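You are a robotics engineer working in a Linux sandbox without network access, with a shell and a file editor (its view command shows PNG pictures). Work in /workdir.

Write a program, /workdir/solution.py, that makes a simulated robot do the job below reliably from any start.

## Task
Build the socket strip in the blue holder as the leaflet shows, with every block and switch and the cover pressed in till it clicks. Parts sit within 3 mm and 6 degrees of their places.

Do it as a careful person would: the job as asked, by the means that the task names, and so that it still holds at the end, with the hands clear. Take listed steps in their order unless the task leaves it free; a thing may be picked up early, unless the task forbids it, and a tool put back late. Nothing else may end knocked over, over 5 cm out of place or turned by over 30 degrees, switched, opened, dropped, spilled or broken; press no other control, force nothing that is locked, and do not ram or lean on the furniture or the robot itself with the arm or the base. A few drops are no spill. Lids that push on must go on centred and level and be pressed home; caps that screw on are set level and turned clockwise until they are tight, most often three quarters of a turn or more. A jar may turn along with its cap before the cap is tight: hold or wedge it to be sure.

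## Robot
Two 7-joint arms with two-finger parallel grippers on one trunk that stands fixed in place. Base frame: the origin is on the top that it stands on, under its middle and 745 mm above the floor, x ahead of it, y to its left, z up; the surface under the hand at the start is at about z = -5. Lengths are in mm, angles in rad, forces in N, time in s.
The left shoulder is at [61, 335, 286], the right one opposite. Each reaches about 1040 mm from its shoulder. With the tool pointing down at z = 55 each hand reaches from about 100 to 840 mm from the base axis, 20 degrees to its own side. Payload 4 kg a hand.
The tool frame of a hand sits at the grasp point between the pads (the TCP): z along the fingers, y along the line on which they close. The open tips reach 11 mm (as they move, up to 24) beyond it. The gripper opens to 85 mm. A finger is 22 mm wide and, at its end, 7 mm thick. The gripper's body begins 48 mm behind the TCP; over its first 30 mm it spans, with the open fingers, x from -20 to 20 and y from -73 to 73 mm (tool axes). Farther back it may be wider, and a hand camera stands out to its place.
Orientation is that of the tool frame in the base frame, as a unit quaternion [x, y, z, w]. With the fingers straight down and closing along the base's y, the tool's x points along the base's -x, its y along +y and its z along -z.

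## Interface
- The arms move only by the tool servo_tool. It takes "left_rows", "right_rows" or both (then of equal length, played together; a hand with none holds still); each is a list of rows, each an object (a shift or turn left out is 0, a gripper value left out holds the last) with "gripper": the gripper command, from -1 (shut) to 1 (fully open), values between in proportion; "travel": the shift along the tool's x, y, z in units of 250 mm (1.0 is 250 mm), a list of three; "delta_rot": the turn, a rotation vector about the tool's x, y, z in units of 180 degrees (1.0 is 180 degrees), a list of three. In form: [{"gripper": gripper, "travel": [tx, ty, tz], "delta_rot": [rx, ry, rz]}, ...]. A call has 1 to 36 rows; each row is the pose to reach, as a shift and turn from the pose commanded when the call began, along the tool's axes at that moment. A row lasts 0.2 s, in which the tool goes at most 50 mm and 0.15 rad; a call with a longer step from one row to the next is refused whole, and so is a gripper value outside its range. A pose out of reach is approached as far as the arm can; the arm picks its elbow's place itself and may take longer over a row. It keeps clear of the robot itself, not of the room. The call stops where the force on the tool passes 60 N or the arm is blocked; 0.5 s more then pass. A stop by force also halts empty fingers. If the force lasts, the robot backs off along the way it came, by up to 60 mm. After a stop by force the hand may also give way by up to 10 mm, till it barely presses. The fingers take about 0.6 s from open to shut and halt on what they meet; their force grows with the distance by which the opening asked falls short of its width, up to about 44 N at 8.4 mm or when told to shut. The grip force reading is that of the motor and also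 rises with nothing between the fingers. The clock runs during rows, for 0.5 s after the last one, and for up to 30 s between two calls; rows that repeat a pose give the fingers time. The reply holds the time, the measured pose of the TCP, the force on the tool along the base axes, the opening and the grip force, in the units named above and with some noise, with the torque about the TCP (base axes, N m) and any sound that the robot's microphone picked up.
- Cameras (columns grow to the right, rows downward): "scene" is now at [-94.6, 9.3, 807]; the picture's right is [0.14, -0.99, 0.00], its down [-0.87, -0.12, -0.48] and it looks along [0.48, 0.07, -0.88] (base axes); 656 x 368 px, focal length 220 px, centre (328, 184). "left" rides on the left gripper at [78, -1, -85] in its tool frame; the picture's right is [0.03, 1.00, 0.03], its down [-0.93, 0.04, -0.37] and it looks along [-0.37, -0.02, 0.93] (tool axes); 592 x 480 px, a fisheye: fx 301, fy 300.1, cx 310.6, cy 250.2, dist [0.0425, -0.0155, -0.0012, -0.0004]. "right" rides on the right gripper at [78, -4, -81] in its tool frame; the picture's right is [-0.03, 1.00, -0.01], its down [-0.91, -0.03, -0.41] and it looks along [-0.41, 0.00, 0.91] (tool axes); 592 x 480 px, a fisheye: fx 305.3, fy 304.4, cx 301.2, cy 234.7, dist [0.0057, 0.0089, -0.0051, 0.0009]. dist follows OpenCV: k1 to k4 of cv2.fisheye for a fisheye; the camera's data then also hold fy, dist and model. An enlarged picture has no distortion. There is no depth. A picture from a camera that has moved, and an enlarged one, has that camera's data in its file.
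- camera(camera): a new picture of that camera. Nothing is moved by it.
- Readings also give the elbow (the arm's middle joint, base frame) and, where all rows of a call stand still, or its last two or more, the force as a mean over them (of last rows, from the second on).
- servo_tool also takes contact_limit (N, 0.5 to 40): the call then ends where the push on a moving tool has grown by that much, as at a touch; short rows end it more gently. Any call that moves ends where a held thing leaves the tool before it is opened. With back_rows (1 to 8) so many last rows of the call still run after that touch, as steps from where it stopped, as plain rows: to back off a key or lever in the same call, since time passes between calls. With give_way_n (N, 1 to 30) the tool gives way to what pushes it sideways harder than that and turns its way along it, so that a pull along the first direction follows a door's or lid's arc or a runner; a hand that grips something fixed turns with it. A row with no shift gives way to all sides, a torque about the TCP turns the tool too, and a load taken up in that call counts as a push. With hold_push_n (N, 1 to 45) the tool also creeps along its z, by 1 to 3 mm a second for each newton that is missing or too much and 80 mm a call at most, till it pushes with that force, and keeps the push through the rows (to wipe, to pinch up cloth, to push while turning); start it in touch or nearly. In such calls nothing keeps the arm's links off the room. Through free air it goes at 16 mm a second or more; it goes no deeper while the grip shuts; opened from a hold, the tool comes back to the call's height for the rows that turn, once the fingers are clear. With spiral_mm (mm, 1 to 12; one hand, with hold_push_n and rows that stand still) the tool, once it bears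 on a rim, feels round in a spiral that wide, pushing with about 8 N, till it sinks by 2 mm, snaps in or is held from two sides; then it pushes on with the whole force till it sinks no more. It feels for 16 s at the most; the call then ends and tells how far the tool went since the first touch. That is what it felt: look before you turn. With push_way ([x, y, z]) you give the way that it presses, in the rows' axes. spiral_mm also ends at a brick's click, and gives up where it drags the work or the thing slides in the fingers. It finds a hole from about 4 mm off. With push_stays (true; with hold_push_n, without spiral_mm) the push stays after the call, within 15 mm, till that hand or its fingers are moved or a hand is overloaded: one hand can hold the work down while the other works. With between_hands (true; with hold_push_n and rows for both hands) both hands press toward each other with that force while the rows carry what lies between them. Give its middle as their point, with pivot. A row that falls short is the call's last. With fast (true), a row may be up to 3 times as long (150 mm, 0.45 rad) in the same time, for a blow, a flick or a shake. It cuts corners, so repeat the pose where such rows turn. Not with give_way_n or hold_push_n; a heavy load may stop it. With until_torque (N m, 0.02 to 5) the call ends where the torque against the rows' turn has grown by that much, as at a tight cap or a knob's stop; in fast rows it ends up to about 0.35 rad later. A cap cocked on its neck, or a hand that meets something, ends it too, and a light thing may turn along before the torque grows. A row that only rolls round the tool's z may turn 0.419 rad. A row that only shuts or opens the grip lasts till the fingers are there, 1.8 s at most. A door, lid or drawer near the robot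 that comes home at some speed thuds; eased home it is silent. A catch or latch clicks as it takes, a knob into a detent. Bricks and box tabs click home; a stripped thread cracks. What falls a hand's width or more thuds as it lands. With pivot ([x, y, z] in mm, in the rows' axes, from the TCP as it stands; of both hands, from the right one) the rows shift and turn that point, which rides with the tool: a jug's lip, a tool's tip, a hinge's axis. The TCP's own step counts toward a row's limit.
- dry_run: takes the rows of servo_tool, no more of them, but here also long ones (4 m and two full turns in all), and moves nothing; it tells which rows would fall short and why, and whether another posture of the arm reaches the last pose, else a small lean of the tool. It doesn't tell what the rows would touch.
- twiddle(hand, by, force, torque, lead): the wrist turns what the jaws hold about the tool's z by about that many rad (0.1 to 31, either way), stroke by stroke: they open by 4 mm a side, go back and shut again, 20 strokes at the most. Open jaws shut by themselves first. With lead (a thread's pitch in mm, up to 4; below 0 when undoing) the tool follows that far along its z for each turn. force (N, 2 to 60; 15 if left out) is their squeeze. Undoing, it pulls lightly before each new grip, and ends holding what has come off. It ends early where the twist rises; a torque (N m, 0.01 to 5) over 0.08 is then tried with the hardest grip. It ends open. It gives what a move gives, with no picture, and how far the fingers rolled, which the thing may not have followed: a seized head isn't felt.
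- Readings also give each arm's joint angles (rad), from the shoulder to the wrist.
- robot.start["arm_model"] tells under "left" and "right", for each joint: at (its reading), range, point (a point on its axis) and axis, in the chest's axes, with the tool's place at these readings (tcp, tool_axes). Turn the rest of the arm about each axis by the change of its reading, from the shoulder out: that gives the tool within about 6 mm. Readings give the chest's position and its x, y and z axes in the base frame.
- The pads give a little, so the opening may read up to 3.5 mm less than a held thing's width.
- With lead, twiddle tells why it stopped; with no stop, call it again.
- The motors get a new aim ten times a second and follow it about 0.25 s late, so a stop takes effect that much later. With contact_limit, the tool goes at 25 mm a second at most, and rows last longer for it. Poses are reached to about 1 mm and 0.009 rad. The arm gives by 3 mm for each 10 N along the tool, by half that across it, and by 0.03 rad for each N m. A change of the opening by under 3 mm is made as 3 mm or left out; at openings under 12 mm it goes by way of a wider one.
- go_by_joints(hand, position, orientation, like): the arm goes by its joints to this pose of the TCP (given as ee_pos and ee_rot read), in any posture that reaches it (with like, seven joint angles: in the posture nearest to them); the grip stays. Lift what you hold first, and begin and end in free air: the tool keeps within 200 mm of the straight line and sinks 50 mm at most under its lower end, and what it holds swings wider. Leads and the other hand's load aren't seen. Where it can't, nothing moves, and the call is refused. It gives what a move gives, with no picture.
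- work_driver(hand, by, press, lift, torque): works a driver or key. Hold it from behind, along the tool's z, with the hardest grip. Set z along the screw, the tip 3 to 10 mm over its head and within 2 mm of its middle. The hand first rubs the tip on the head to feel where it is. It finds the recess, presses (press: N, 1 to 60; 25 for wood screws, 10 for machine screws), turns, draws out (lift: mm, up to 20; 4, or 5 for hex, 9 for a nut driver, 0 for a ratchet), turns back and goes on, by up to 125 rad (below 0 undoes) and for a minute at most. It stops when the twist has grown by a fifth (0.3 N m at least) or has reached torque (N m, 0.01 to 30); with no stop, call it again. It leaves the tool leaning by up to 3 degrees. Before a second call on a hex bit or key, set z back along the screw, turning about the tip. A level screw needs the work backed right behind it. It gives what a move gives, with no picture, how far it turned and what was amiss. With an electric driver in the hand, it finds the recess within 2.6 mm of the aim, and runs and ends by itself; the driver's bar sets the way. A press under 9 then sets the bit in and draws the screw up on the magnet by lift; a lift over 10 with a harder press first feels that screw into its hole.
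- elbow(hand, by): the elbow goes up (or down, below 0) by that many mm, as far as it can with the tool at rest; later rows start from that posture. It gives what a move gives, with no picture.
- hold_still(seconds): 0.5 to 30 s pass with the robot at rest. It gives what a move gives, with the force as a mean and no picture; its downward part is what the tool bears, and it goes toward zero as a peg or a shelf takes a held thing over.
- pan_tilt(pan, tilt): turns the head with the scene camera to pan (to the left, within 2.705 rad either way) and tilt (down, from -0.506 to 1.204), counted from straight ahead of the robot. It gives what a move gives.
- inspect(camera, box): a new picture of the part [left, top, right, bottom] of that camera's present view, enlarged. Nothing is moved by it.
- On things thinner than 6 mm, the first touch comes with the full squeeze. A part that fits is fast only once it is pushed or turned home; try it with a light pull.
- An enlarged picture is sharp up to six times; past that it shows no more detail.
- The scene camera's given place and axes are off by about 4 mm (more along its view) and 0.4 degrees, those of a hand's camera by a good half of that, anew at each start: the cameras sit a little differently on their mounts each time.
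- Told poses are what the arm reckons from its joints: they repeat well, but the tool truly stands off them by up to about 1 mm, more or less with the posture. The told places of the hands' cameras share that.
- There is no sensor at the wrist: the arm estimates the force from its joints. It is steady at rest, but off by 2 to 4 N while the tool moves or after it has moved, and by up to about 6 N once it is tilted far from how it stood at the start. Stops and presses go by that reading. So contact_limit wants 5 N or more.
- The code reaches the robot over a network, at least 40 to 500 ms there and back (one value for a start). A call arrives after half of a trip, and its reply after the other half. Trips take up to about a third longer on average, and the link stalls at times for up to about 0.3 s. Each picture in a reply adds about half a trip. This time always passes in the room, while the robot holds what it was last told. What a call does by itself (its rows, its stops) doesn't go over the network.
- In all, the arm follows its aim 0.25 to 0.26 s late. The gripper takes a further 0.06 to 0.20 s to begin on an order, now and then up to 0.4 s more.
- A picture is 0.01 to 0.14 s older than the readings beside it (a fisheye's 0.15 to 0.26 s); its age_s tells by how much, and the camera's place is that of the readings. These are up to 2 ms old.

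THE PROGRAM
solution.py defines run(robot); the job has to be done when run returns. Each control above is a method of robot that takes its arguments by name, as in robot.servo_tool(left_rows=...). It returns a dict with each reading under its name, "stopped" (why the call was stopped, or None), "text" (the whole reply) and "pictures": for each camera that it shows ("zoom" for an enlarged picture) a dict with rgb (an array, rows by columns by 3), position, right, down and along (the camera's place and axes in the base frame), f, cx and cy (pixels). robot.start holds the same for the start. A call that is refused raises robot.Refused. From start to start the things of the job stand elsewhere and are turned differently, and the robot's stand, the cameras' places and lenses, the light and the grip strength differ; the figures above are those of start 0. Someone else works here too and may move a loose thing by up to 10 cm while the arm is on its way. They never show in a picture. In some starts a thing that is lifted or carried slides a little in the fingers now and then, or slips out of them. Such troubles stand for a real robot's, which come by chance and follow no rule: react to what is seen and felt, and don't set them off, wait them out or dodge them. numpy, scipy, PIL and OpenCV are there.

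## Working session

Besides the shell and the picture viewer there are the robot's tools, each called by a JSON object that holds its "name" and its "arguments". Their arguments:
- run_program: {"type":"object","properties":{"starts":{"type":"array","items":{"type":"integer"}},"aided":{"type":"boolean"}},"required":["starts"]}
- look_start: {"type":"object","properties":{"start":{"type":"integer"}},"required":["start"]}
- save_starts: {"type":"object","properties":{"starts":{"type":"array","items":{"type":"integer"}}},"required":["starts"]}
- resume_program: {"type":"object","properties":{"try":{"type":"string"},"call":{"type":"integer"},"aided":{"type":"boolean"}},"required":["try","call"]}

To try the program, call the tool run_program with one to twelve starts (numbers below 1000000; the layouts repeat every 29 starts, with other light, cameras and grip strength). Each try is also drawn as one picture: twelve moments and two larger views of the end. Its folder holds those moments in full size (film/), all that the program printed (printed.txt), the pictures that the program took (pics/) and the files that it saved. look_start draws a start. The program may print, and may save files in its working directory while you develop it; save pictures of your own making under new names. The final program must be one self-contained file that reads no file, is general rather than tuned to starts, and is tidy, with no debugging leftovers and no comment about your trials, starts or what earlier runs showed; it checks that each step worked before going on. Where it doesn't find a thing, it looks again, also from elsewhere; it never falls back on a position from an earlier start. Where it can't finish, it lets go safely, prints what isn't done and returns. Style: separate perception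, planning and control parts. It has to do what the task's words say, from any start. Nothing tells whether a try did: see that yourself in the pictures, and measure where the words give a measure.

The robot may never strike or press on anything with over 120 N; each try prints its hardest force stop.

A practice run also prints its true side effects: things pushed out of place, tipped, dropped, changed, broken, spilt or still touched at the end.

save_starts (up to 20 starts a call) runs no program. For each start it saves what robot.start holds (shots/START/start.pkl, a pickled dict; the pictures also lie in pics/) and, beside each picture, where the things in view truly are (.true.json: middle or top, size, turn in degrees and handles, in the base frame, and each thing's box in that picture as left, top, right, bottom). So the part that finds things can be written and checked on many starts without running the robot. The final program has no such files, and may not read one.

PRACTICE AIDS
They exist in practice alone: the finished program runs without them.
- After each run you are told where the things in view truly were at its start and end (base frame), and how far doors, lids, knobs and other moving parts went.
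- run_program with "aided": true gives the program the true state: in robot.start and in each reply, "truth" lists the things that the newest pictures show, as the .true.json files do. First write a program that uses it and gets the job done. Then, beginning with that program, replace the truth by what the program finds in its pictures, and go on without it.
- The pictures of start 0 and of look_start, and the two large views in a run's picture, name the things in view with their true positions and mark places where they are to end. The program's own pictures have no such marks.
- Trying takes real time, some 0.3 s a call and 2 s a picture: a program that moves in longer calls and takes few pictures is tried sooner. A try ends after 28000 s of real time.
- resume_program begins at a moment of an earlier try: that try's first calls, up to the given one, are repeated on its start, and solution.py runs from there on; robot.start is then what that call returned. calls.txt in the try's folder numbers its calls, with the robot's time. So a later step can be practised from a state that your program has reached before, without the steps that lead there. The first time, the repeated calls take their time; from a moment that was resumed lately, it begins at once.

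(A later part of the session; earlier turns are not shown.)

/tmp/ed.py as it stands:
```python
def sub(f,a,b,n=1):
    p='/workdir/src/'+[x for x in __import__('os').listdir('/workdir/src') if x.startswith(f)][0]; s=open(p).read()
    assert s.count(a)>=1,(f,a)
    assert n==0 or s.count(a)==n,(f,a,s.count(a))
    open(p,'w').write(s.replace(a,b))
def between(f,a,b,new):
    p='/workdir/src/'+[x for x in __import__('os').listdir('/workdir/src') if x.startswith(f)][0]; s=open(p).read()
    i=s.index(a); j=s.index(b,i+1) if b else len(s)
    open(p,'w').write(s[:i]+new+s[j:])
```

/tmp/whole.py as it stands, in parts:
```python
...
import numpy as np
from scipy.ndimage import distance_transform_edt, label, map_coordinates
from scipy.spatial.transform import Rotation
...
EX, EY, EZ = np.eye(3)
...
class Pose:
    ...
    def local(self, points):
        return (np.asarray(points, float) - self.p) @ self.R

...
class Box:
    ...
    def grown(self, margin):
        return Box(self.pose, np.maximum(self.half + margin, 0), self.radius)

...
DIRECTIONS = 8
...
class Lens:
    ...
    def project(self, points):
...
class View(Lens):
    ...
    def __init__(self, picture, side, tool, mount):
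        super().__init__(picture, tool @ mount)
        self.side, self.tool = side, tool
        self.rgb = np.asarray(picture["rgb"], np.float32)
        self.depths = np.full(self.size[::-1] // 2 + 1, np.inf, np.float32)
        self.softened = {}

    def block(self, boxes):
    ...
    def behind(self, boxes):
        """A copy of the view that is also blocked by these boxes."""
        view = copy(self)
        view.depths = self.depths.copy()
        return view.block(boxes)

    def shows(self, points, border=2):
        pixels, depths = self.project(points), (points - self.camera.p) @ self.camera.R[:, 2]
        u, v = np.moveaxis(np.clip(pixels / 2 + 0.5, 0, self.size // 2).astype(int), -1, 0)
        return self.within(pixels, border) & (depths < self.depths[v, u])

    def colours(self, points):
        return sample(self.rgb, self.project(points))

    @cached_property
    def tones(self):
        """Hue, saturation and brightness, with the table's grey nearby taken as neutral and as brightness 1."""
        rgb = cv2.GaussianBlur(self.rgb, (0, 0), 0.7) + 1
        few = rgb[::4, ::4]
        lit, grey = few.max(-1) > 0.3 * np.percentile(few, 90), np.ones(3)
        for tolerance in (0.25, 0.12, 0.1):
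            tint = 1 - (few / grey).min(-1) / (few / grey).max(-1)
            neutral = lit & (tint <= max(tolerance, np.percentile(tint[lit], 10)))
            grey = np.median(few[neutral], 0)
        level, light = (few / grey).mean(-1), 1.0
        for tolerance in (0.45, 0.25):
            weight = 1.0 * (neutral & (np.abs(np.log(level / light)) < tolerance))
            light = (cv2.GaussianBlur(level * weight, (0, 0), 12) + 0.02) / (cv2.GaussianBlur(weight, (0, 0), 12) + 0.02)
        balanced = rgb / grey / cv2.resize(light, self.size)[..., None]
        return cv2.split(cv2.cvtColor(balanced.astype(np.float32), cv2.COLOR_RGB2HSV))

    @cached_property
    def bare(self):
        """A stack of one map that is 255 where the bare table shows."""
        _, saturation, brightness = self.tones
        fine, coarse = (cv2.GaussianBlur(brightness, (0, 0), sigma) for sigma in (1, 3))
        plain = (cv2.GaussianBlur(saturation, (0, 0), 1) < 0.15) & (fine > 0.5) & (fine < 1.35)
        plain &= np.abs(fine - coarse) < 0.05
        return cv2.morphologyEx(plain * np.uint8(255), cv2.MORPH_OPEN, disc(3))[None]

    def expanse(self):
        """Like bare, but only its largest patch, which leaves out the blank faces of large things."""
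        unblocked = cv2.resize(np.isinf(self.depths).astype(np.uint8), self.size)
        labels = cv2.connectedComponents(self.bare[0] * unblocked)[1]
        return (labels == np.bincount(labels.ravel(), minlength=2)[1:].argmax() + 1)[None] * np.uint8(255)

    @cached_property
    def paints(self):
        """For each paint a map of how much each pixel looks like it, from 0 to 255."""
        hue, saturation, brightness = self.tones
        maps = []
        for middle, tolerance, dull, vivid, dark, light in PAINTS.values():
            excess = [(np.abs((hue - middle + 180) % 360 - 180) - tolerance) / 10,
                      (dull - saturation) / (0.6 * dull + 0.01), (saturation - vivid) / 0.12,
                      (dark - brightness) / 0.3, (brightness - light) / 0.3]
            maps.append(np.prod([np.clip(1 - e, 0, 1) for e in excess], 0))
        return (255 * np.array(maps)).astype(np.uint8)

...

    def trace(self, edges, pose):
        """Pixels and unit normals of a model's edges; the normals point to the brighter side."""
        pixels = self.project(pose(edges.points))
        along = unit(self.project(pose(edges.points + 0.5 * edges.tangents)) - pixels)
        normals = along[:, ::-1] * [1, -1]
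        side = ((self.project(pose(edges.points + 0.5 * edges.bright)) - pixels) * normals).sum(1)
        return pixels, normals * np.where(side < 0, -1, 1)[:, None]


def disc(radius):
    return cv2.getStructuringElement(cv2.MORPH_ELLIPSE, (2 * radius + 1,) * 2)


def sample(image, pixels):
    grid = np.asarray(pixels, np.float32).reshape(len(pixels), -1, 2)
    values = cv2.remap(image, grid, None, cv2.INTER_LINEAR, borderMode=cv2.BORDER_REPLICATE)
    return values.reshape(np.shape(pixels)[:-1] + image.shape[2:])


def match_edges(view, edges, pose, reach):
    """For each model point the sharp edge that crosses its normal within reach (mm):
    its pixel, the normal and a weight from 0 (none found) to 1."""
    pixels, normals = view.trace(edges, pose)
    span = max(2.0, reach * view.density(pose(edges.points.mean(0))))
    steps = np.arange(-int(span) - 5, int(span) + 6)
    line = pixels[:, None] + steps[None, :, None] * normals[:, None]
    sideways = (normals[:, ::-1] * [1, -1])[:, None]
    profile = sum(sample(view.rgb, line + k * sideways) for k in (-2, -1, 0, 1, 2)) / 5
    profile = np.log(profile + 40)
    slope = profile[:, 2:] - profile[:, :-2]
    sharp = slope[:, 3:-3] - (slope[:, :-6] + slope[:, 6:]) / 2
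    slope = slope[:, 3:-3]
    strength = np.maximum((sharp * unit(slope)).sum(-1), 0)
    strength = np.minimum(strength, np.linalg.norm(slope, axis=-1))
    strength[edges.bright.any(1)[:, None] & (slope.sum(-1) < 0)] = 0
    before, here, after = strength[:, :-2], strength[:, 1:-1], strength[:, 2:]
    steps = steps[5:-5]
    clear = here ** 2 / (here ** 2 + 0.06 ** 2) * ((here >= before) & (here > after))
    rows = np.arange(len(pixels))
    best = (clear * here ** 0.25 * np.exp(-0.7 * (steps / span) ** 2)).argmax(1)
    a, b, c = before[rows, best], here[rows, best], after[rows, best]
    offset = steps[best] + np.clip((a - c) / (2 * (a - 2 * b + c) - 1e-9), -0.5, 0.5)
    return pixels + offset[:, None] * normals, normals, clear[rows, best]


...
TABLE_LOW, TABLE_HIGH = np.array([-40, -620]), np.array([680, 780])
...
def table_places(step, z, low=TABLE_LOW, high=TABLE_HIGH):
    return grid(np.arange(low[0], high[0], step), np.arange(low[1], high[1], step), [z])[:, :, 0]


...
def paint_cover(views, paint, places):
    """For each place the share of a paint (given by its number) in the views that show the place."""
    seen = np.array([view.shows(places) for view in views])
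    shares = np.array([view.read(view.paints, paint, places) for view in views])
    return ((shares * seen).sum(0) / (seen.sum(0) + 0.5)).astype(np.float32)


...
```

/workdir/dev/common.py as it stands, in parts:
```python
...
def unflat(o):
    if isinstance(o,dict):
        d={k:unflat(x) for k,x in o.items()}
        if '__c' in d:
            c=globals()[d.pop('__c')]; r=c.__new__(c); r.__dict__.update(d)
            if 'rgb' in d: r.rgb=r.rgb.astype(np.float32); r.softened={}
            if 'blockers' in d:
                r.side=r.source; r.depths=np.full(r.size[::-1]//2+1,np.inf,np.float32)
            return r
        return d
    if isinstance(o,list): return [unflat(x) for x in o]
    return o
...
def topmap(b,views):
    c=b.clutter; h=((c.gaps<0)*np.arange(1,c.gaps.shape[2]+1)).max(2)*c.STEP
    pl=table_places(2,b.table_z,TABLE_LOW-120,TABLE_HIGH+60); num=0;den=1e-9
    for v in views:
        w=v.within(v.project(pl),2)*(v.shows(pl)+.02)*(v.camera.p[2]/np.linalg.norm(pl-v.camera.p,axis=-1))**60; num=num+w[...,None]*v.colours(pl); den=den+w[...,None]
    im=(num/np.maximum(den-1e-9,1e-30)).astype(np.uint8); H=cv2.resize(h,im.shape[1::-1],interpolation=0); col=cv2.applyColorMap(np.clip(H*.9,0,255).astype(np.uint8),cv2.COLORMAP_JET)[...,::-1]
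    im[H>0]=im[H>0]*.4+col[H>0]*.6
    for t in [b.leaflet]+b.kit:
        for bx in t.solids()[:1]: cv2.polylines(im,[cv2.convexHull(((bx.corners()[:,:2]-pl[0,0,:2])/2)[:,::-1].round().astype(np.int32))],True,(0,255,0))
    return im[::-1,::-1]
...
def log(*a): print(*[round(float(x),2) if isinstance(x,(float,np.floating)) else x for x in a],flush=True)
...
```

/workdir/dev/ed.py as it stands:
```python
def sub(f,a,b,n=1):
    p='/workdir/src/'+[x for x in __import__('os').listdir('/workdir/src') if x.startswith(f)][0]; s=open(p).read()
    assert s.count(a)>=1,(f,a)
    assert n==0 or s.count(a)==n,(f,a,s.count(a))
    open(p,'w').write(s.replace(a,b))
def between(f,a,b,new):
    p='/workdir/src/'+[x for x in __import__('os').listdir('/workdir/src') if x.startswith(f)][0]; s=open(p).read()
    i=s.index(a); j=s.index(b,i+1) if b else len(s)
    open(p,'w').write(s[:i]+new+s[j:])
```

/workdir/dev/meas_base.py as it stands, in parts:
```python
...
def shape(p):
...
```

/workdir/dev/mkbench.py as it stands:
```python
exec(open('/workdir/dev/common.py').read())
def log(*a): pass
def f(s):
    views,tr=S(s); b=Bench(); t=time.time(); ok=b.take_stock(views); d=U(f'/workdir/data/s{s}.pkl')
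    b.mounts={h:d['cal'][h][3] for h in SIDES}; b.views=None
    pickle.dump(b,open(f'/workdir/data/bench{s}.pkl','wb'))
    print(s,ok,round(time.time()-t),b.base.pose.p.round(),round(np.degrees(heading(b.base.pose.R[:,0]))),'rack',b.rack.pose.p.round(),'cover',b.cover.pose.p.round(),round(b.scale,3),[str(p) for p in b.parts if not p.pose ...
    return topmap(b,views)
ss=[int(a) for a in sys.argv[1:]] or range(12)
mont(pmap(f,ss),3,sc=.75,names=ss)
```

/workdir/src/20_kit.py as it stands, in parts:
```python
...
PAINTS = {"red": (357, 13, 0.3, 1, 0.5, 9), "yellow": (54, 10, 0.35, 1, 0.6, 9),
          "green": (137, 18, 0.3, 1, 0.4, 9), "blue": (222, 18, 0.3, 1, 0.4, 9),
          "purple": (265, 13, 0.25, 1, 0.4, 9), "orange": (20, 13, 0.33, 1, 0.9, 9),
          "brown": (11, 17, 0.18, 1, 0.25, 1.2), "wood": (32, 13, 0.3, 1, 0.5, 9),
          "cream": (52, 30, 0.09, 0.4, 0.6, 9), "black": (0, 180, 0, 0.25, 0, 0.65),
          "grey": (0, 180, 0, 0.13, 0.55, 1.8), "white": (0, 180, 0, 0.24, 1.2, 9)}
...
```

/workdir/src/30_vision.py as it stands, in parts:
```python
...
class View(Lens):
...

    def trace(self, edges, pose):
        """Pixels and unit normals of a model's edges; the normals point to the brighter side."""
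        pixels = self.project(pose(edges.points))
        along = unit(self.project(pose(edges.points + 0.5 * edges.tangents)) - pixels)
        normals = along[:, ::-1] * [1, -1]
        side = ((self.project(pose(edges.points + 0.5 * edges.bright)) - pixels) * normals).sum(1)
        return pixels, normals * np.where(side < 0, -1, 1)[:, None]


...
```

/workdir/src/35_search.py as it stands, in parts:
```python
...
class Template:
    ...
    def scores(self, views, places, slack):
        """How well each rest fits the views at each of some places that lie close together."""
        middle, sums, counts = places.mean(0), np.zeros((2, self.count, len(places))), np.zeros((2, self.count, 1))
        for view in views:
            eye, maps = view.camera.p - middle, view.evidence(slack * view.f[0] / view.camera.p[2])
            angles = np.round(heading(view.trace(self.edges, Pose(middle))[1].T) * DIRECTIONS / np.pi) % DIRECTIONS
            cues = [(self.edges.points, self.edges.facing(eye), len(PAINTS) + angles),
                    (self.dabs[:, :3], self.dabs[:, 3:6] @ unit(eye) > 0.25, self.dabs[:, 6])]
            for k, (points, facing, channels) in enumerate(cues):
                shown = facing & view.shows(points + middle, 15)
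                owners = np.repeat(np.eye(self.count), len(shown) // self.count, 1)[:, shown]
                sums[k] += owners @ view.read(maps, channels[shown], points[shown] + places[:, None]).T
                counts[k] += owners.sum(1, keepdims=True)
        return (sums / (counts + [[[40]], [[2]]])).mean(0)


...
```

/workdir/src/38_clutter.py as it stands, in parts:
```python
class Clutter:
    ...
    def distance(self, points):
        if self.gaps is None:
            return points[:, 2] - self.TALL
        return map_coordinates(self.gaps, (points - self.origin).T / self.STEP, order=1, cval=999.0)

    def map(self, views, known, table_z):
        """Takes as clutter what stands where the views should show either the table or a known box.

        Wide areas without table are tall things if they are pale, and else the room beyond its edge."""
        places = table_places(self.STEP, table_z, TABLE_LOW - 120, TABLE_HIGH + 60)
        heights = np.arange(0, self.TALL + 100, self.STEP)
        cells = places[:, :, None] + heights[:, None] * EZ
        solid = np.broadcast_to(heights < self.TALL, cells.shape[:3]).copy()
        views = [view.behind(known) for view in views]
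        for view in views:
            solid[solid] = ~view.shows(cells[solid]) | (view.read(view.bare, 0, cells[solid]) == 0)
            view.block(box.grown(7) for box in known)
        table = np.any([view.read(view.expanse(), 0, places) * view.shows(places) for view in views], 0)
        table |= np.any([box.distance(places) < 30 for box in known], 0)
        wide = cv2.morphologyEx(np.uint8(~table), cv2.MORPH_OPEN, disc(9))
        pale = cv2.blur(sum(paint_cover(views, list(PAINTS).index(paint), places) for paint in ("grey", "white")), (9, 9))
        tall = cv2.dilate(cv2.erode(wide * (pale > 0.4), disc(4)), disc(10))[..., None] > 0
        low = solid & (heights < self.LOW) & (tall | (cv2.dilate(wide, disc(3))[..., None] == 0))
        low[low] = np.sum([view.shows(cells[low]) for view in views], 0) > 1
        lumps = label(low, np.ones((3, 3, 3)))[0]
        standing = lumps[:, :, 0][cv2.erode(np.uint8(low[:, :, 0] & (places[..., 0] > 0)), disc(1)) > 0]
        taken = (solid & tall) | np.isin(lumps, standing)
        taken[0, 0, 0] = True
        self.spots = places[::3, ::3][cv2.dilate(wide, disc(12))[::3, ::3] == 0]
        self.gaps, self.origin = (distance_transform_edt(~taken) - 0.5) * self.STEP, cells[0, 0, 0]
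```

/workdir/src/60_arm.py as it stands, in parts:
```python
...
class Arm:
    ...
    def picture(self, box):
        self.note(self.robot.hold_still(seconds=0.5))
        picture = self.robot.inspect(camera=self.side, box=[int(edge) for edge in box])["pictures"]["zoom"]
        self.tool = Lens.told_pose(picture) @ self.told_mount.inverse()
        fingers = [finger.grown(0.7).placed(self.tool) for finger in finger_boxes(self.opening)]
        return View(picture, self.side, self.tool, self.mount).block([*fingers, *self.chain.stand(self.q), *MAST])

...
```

```bash
cd /workdir; ls runs | grep 021; for d in runs/021_start{1,8,29}; do echo == $d; ls -la $d | head -12; cat $d/printed.txt | tail -5; tail -n 3 $d/log.txt | cut -c1-150; tail -n 2 $d/calls.txt; done; free -m; cat /sys/fs/cgroup/memory.max /sys/fs/cgroup/memory.peak /sys/fs/cgroup/memory.events 2>/dev/null; cat /tmp/plan36.txt; pgrep -af python
```

```text
021_start1
021_start10
021_start11
021_start2
021_start29
021_start3
021_start34
021_start4
021_start6
021_start7
021_start8
021_start9
== runs/021_start1
total 12476
drwxr-xr-x  4 agent agent     4096 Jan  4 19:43 .
drwxr-xr-x 61 agent agent     4096 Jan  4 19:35 ..
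-rw-r--r--  1 agent agent      764 Jan  1  1970 calls.txt
drwxr-xr-x  2 agent agent     4096 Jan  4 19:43 film
-rw-r--r--  1 agent agent  1588245 Jan  1  1970 film.png
-rw-r--r--  1 agent agent 11058623 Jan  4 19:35 k001survey.pkl
-rw-r--r--  1 agent agent      242 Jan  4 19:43 log.txt
drwxr-xr-x  2 agent agent     4096 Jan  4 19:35 pics
-rw-r--r--  1 agent agent        0 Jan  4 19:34 printed.txt
-rw-r--r--  1 agent agent   100706 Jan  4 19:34 solution.py
[91 43 c38] keep k001survey
[91 541 c38] rail 0.57 [ 0.05 -0.29  0.  ]
[91 541 c38] rail 0.57 [ 0.15 -0.2   0.  ]
37 91.2 s hold_still
38 91.3 s inspect
== runs/021_start8
total 12436
drwxr-xr-x  4 agent agent     4096 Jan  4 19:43 .
drwxr-xr-x 61 agent agent     4096 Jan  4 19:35 ..
-rw-r--r--  1 agent agent      871 Jan  1  1970 calls.txt
drwxr-xr-x  2 agent agent     4096 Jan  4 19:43 film
-rw-r--r--  1 agent agent  1545061 Jan  1  1970 film.png
-rw-r--r--  1 agent agent 11058623 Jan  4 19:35 k001survey.pkl
-rw-r--r--  1 agent agent      936 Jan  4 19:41 log.txt
drwxr-xr-x  2 agent agent     4096 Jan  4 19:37 pics
-rw-r--r--  1 agent agent        0 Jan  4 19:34 printed.txt
-rw-r--r--  1 agent agent   100706 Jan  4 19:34 solution.py
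[84 399 c39] rail 0.58 [ 0.03 -1.2  -0.  ]
[84 418 c39] bench 94.65 -6.02 [('base', [228.1, 255.1, 11.3]), ('rack', [315.0, 248.8, -0.2]), ('rail', [331.1, 247.7, 6.9]), ('rail', [298.8, 250.0,
[84 418 c39] press right 0.0 [ 0.    0.   -1.37]
42 95.0 s servo_tool
43 97.5 s servo_tool
== runs/021_start29
total 12464
drwxr-xr-x  4 agent agent     4096 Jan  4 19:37 .
drwxr-xr-x 61 agent agent     4096 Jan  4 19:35 ..
-rw-r--r--  1 agent agent      764 Jan  1  1970 calls.txt
drwxr-xr-x  2 agent agent     4096 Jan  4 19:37 film
-rw-r--r--  1 agent agent  1574162 Jan  1  1970 film.png
-rw-r--r--  1 agent agent 11058623 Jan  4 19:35 k001survey.pkl
-rw-r--r--  1 agent agent      155 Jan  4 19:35 log.txt
drwxr-xr-x  2 agent agent     4096 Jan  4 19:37 pics
-rw-r--r--  1 agent agent        0 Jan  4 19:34 printed.txt
-rw-r--r--  1 agent agent   100706 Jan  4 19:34 solution.py
[23 10 c9] cal right [-1.27  1.32 -5.18 -0.    0.    0.01] 1.0
[57 27 c24] cal left [-0.1  -2.79  1.5   0.   -0.    0.  ] 0.98
[90 42 c38] keep k001survey
37 89.5 s hold_still
38 89.5 s inspect
               total        used        free      shared  buff/cache   available
Mem:            3984         584        2709          13         916        3400
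Swap:              0           0           0
36 [188. 394.] 23 carries 4 right presses 14s 
37 [253. 440.] 26 carries 0 right presses 18s 
38 [226. 381.] 28 carries 0 right presses 16s 
39 [228. 398.] 28 carries 0 right presses 17s 
40 [256. 304.] 23 carries 0 right presses 23s 
41 [284. 154.] 23 carries 4 right presses 37s 
42 [262. 312.] 21 carries 0 right presses 21s 
44 [180. 256.] 26 carries 10 right presses 18s 
43 [247. 154.] 25 carries 0 right presses 31s 
46 [278. 370.] 22 carries 0 right presses 230s outlet:L10>10(13s)pl7 yellow switch:L40>50L27>27(12s)pl7 green switch:R40>50R0>0(92s)pl7 blue switch:R40>50R0>0(17s)pl7 charger:L10>10(22s)pl7 cover:L10>10(43s)pl14
45 [237. 254.] 22 carries 1 right presses 262s red switch:L10>10L40>50R0>0(10s)pl20 yellow switch:L40>50R0>0(23s)pl14 green switch:L10>10(17s)pl14 blue switch:L0>0(105s)pl0 charger:L0>0(31s)pl0 cover:L10>10(54s)pl20
48 [213. 410.] 24 carries 0 right presses 321s rail:R10>10(24s)pl20 rail:L20>20(30s)pl14 mains:L0>0(12s)pl0 fuse:L27>27L50>40L0>0(15s)pl0 lamp:L40>50L27>27(20s)pl7 outlet:R40>50R10>10(11s)pl20 outlet:L20>20(10s)pl20 outlet:L20>20(113s)pl20 green switch:L20>20L40>50L27>27(11s)pl20 charger:L20>20L63>27(30s)pl20
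47 [258. 221.] 25 carries 2 right presses 359s rail:R0>0(54s)pl14 rail:L0>0(76s)pl7 fuse:L10>10L40>50L10>10(26s)pl14 breaker:R40>50R0>0(119s)pl14 lamp:L27>63L27>27(11s)pl14 outlet:L10>10(13s)pl14 outlet:L10>10(14s)pl7 outlet:L20>20(10s)pl0
49 [210. 440.] 25 carries 1 right presses 20s 
50 [263. 427.] 26 carries 0 right presses 29s 
51 [283. 379.] 27 carries 0 right presses 31s 
52 [242. 295.] 24 carries 0 right presses 36s 
53 [166. 150.] 29 carries 16 right presses 35s 
```

```bash
cd /workdir && cat > /tmp/e.py <<'EOF'
exec(open('/workdir/dev/ed.py').read())
sub('30','self.rgb = np.asarray(picture["rgb"], np.float32)','self.rgb = np.asarray(picture["rgb"], np.uint8)')
sub('30','''    def colours(self, points):
        return sample(self.rgb, self.project(points))

    @cached_property
    def tones''','''    def sample(self, pixels):
        """The colours at a two-dimensional array of pixels."""
        return np.float32(cv2.remap(self.rgb, np.float32(pixels), None, cv2.INTER_LINEAR, borderMode=cv2.BORDER_REPLICATE))

    def tones''')
between('30','def sample(image','def match_edges','')
sub('30','sample(view.rgb, line + k * sideways)','view.sample(line + k * sideways)')
sub('30','cv2.GaussianBlur(self.rgb, (0, 0), 0.7) + 1','cv2.GaussianBlur(np.float32(self.rgb), (0, 0), 0.7) + 1')
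sub('30','= self.tones\n','= self.tones()\n',2)
between('30','    @cached_property\n    def paints','    def trace','''    @cached_property
    def paints(self):
        """For each paint a map of how much each pixel looks like it, from 0 to 255."""
        hue, saturation, brightness = self.tones()
        maps = []
        for middle, tolerance, dull, vivid, dark, light in PAINTS.values():
            excess = [(np.abs((hue - middle + 180) % 360 - 180) - tolerance) / 10,
                      (dull - saturation) / (0.6 * dull + 0.01), (saturation - vivid) / 0.12,
                      (dark - brightness) / 0.3, (brightness - light) / 0.3]
            maps.append(np.uint8(255 * np.prod([np.clip(1 - e, 0, 1) for e in excess], 0)))
        return np.array(maps)

    def slopes(self):
        """For each direction a map of how clearly an edge faces that way, from 0 to 255."""
        smooth = cv2.GaussianBlur(np.log(np.float32(self.rgb) + 40), (0, 0), 1.0)
        dx, dy = (cv2.Sobel(smooth, -1, *order, scale=0.125) for order in ((1, 0), (0, 1)))
        xx, xy, yy = (dx * dx).sum(-1), (dx * dy).sum(-1), (dy * dy).sum(-1)
        for angle in np.float32(np.arange(DIRECTIONS) * np.pi / DIRECTIONS):
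            across = xx * np.cos(angle) ** 2 + xy * np.sin(2 * angle) + yy * np.sin(angle) ** 2
            yield np.uint8(255 * (across / (xx + yy + 0.01 ** 2)) ** 4)

    def evidence(self, slack):
        """Paint and edge maps in one stack of half the size, softened so that they forgive a miss by slack pixels."""
        slack = max(1, int(round(slack)))
        if slack not in self.softened:
            maps = [*self.paints, *(cv2.dilate(slope, disc((slack + 1) // 2)) for slope in self.slopes())]
            self.softened = {slack: np.array([cv2.resize(cv2.GaussianBlur(m, (0, 0), 0.5 * slack), self.size // 2)
                                              for m in maps])}
        return self.softened[slack]

    def read(self, maps, channels, points):
        size = np.array(maps.shape[:0:-1])
        cells = np.clip((self.project(points) + 0.5) * (size / self.size), 0, size - 1).astype(int)
        return maps[np.asarray(channels, int), cells[..., 1], cells[..., 0]] / 255

''')
sub('00','distance_transform_edt, label','label')
between('38','    def map(self',None,'''    def map(self, views, known, table_z):
        """Takes as clutter what stands where the views should show either the table or a known box.

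        Wide areas without table are tall things if they are pale, and else the room beyond its edge."""
        places = table_places(self.STEP, table_z, TABLE_LOW - 120, TABLE_HIGH + 60)
        heights = np.arange(0, self.TALL + 100, self.STEP)
        solid = np.tile(heights < self.TALL, (*places.shape[:2], 1))
        witnesses, table = np.zeros(solid.shape, np.uint8), np.any([box.distance(places) < 30 for box in known], 0)
        views = [view.behind(known) for view in views]
        for view in views:
            for layer, height in zip(np.moveaxis(solid, 2, 0), heights):
                cells = places[layer] + height * EZ
                layer[layer] = ~view.shows(cells) | (view.read(view.bare, 0, cells) == 0)
            view.block(box.grown(7) for box in known)
            table |= view.shows(places) & (view.read(view.expanse(), 0, places) > 0)
        for view, (k, height) in product(views, enumerate(heights[heights < self.LOW])):
            witnesses[solid[..., k], k] += view.shows(places[solid[..., k]] + height * EZ)
        wide = cv2.morphologyEx(np.uint8(~table), cv2.MORPH_OPEN, disc(9))
        pale = cv2.blur(sum(paint_cover(views, list(PAINTS).index(paint), places) for paint in ("grey", "white")), (9, 9))
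        tall = cv2.dilate(cv2.erode(wide * (pale > 0.4), disc(4)), disc(10))[..., None] > 0
        low = (witnesses > 1) & (tall | (cv2.dilate(wide, disc(3))[..., None] == 0))
        lumps, most = label(low, np.ones((3, 3, 3)), np.uint16)
        standing = lumps[:, :, 0][cv2.erode(np.uint8(low[:, :, 0] & (places[..., 0] > 0)), disc(1)) > 0]
        self.spots = places[::3, ::3][cv2.dilate(wide, disc(12))[::3, ::3] == 0]
        self.gaps, self.origin = self.gaps_round((solid & tall) | np.isin(range(most + 1), standing)[lumps]), places[0, 0]

    def gaps_round(self, taken):
        """For each cell its distance to the nearest taken one."""
        levels, squares = np.arange(taken.shape[2], dtype=np.float32), np.full(taken.shape, 1e4, np.float32)
        for level, layer in zip(levels, np.moveaxis(taken, 2, 0)):
            across = np.minimum(cv2.distanceTransform(np.uint8(~layer), cv2.DIST_L2, cv2.DIST_MASK_PRECISE), 100)
            np.minimum(squares, across[..., None] ** 2 + (levels - level) ** 2, out=squares)
        return (np.sqrt(squares, out=squares) - 0.5) * self.STEP


''')
EOF
python /tmp/e.py; sed -i "s/r.rgb=r.rgb.astype(np.float32); r.softened/r.rgb=r.rgb.astype(np.uint8); r.softened/; s/v.colours(pl)/v.sample(v.project(pl))/" dev/common.py; python dev/memtest.py; tail -n 18 /tmp/plan36.txt | cut -c1-150; python -m cProfile -s tottime dev/memtest.py | grep -A14 tottime | cut -c1-130
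```

```text
imports (81, 81)
(592, 592, 3) 9 views (93, 100)
rough_base 4.0 (164, 171)
find_leaflet 2.0 (165, 179)
adjust 0.5 (165, 179)
island_map 0.4 (177, 189)
find_parts 28.8 (186, 255)
adjust 2.9 (174, 255)
map 2.5 (217, 255)
route 2.1 (218, 255)
route 1.0 (219, 255)
route 0.9 (219, 255)
route 1.2 (219, 255)
46.670874077
45 [237. 254.] 22 carries 1 right presses 262s red switch:L10>10L40>50R0>0(10s)pl20 yellow switch:L40>50R0>0(23s)pl14 green switch:L10>10(17s)pl14 blu
48 [213. 410.] 24 carries 0 right presses 321s rail:R10>10(24s)pl20 rail:L20>20(30s)pl14 mains:L0>0(12s)pl0 fuse:L27>27L50>40L0>0(15s)pl0 lamp:L40>50L
47 [258. 221.] 25 carries 2 right presses 359s rail:R0>0(54s)pl14 rail:L0>0(76s)pl7 fuse:L10>10L40>50L10>10(26s)pl14 breaker:R40>50R0>0(119s)pl14 lamp
49 [210. 440.] 25 carries 1 right presses 20s 
50 [263. 427.] 26 carries 0 right presses 29s 
51 [283. 379.] 27 carries 0 right presses 31s 
52 [242. 295.] 24 carries 0 right presses 36s 
53 [166. 150.] 29 carries 16 right presses 35s 
54 [193. 318.] 23 carries 5 right presses 19s 
55 [269. 220.] 24 carries 0 right presses 35s 
56 [256. 236.] 30 carries 0 right presses 60s yellow switch:L27>27L40>50R0>0(10s)pl14
57 [251. 249.] 29 carries 0 right presses 55s 
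58 [204. 434.] 24 carries 1 right presses 22s 
60 [206. 364.] 21 carries 3 right presses 13s green switch[559  92]:NONE(1s)pl27
59 [238. 227.] 31 carries 1 right presses 30s 
61 [212. 440.] 27 carries 0 right presses 31s 
62 [241. 421.] 26 carries 0 right presses 27s 
63 [235. 434.] 26 carries 0 right presses 25s 
   ncalls  tottime  percall  cumtime  percall filename:lineno(function)
   126666   11.733    0.000   17.207    0.000 whole.py:537(project)
   441319    6.542    0.000    6.542    0.000 {method 'reduce' of 'numpy.ufunc' objects}
   231414    5.870    0.000    5.932    0.000 whole.py:72(local)
      458    4.646    0.010   28.840    0.063 whole.py:818(scores)
    10500    4.591    0.000   20.770    0.002 whole.py:652(read)
   137199    3.154    0.000    3.154    0.000 _methods.py:98(_clip)
   371159    2.245    0.000    2.245    0.000 {Rodrigues}
     7010    1.821    0.000    7.738    0.001 whole.py:670(match_edges)
    35050    1.441    0.000    1.441    0.000 {remap}
    24503    1.389    0.000    5.541    0.000 whole.py:582(shows)
   178100    1.367    0.000    1.404    0.000 whole.py:69(__call__)
        1    1.174    1.174    5.041    5.041 whole.py:994(map)
    42060    1.143    0.000    2.811    0.000 whole.py:678(<genexpr>)
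    37011    1.044    0.000    2.987    0.000 whole.py:300(posture)
```

```bash
cd /workdir && cat > /tmp/e.py <<'EOF'
exec(open('/workdir/dev/ed.py').read())
sub('30','''    def trace(self''','''    def sweep(self, maps, channels, points, shifts):
        """What the maps hold at each of the points (rows) under each of the shifts (columns)."""
        rows, columns = maps.shape[1:]
        optics = np.vstack([np.column_stack([np.diag(self.f), self.centre + 0.5]) * columns / self.size[0], EZ])
        u, v, w = np.float32(optics @ self.camera.local(points).T)[..., None] + np.float32(
            optics @ (shifts @ self.camera.R).T)[:, None]
        cells = np.int32(np.clip(v / w, 0, rows - 1)) * columns + np.int32(np.clip(u / w, 0, columns - 1))
        return maps.take(cells + np.int32(channels)[:, None] * rows * columns) / np.float32(255)

    def trace(self''')
sub('35','''np.repeat(np.eye(self.count), len''','''np.repeat(np.eye(self.count, dtype=np.float32), len''')
sub('35','''view.read(maps, channels[shown], points[shown] + places[:, None]).T''','''view.sweep(maps, channels[shown], points[shown], places)''')
EOF
python /tmp/e.py; python dev/memtest.py; tail -n 8 /tmp/plan36.txt | cut -c1-150; pkill -f plantest; python dev/mkbench.py
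```

```text
imports (81, 80)
(592, 592, 3) 9 views (93, 100)
rough_base 3.9 (170, 170)
find_leaflet 1.2 (179, 179)
adjust 0.4 (180, 179)
island_map 0.3 (191, 191)
find_parts 11.8 (193, 201)
adjust 2.9 (176, 235)
map 2.7 (217, 235)
route 2.1 (218, 235)
route 1.1 (218, 235)
route 0.9 (218, 235)
route 1.5 (218, 235)
29.39469331
64 [283. 291.] 24 carries 0 right presses 38s 
65 [171. 134.] 30 carries 16 right presses 37s 
66 [280. 332.] 24 carries 0 right presses 31s 
68 [226. 303.] 21 carries 2 right presses 26s 
67 [217. 160.] 25 carries 5 right presses 43s 
70 [213. 422.] 24 carries 0 right presses 16s 
69 [238. 254.] 25 carries 1 right presses 38s 
71 [197. 203.] 26 carries 13 right presses 29s fuse[309 386]:NONE(1s)pl27
0 True 22 [271. 382.  12.] -92 rack [358. 379.   0.] cover [459. 320.  10.] 0.938 []
1 True 25 [173. 422.   9.] -84 rack [260. 431.  -3.] cover [353. 413.   8.] 1.032 []
2 True 25 [264. 381.   9.] -95 rack [351. 374.  -3.] cover [426. 387.   7.] 1.026 []
3 True 22 [272. 375.  21.] -90 rack [358. 375.   9.] cover [462. 411.  20.] 1.021 []
5 True 19 [262. 112.  10.] -92 rack [349. 109.  -3.] cover [443.  83.   8.] 1.027 []
4 True 23 [244. 269.  14.] -86 rack [331. 275.   2.] cover [412. 247.  12.] 1.002 []
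6 True 38 [179. 296.  11.] -85 rack [266. 305.  -2.] cover [380. 329.   9.] 1.003 []
7 True 36 [247. 170.  15.] -93 rack [334. 166.   3.] cover [402. 152.  13.] 0.937 []
8 True 23 [227. 255.  11.] -94 rack [314. 249.  -0.] cover [419. 235.   9.] 0.946 []
9 True 23 [237. 231.  11.] -84 rack [323. 241.  -1.] cover [421. 235.   9.] 1.027 []
11 True 20 [269. 181.  11.] -94 rack [356. 176.  -1.] cover [459. 230.   9.] 1.012 []
10 True 22 [283. 384.   7.] -95 rack [371. 376.  -4.] cover [478. 376.   5.] 0.935 []
```

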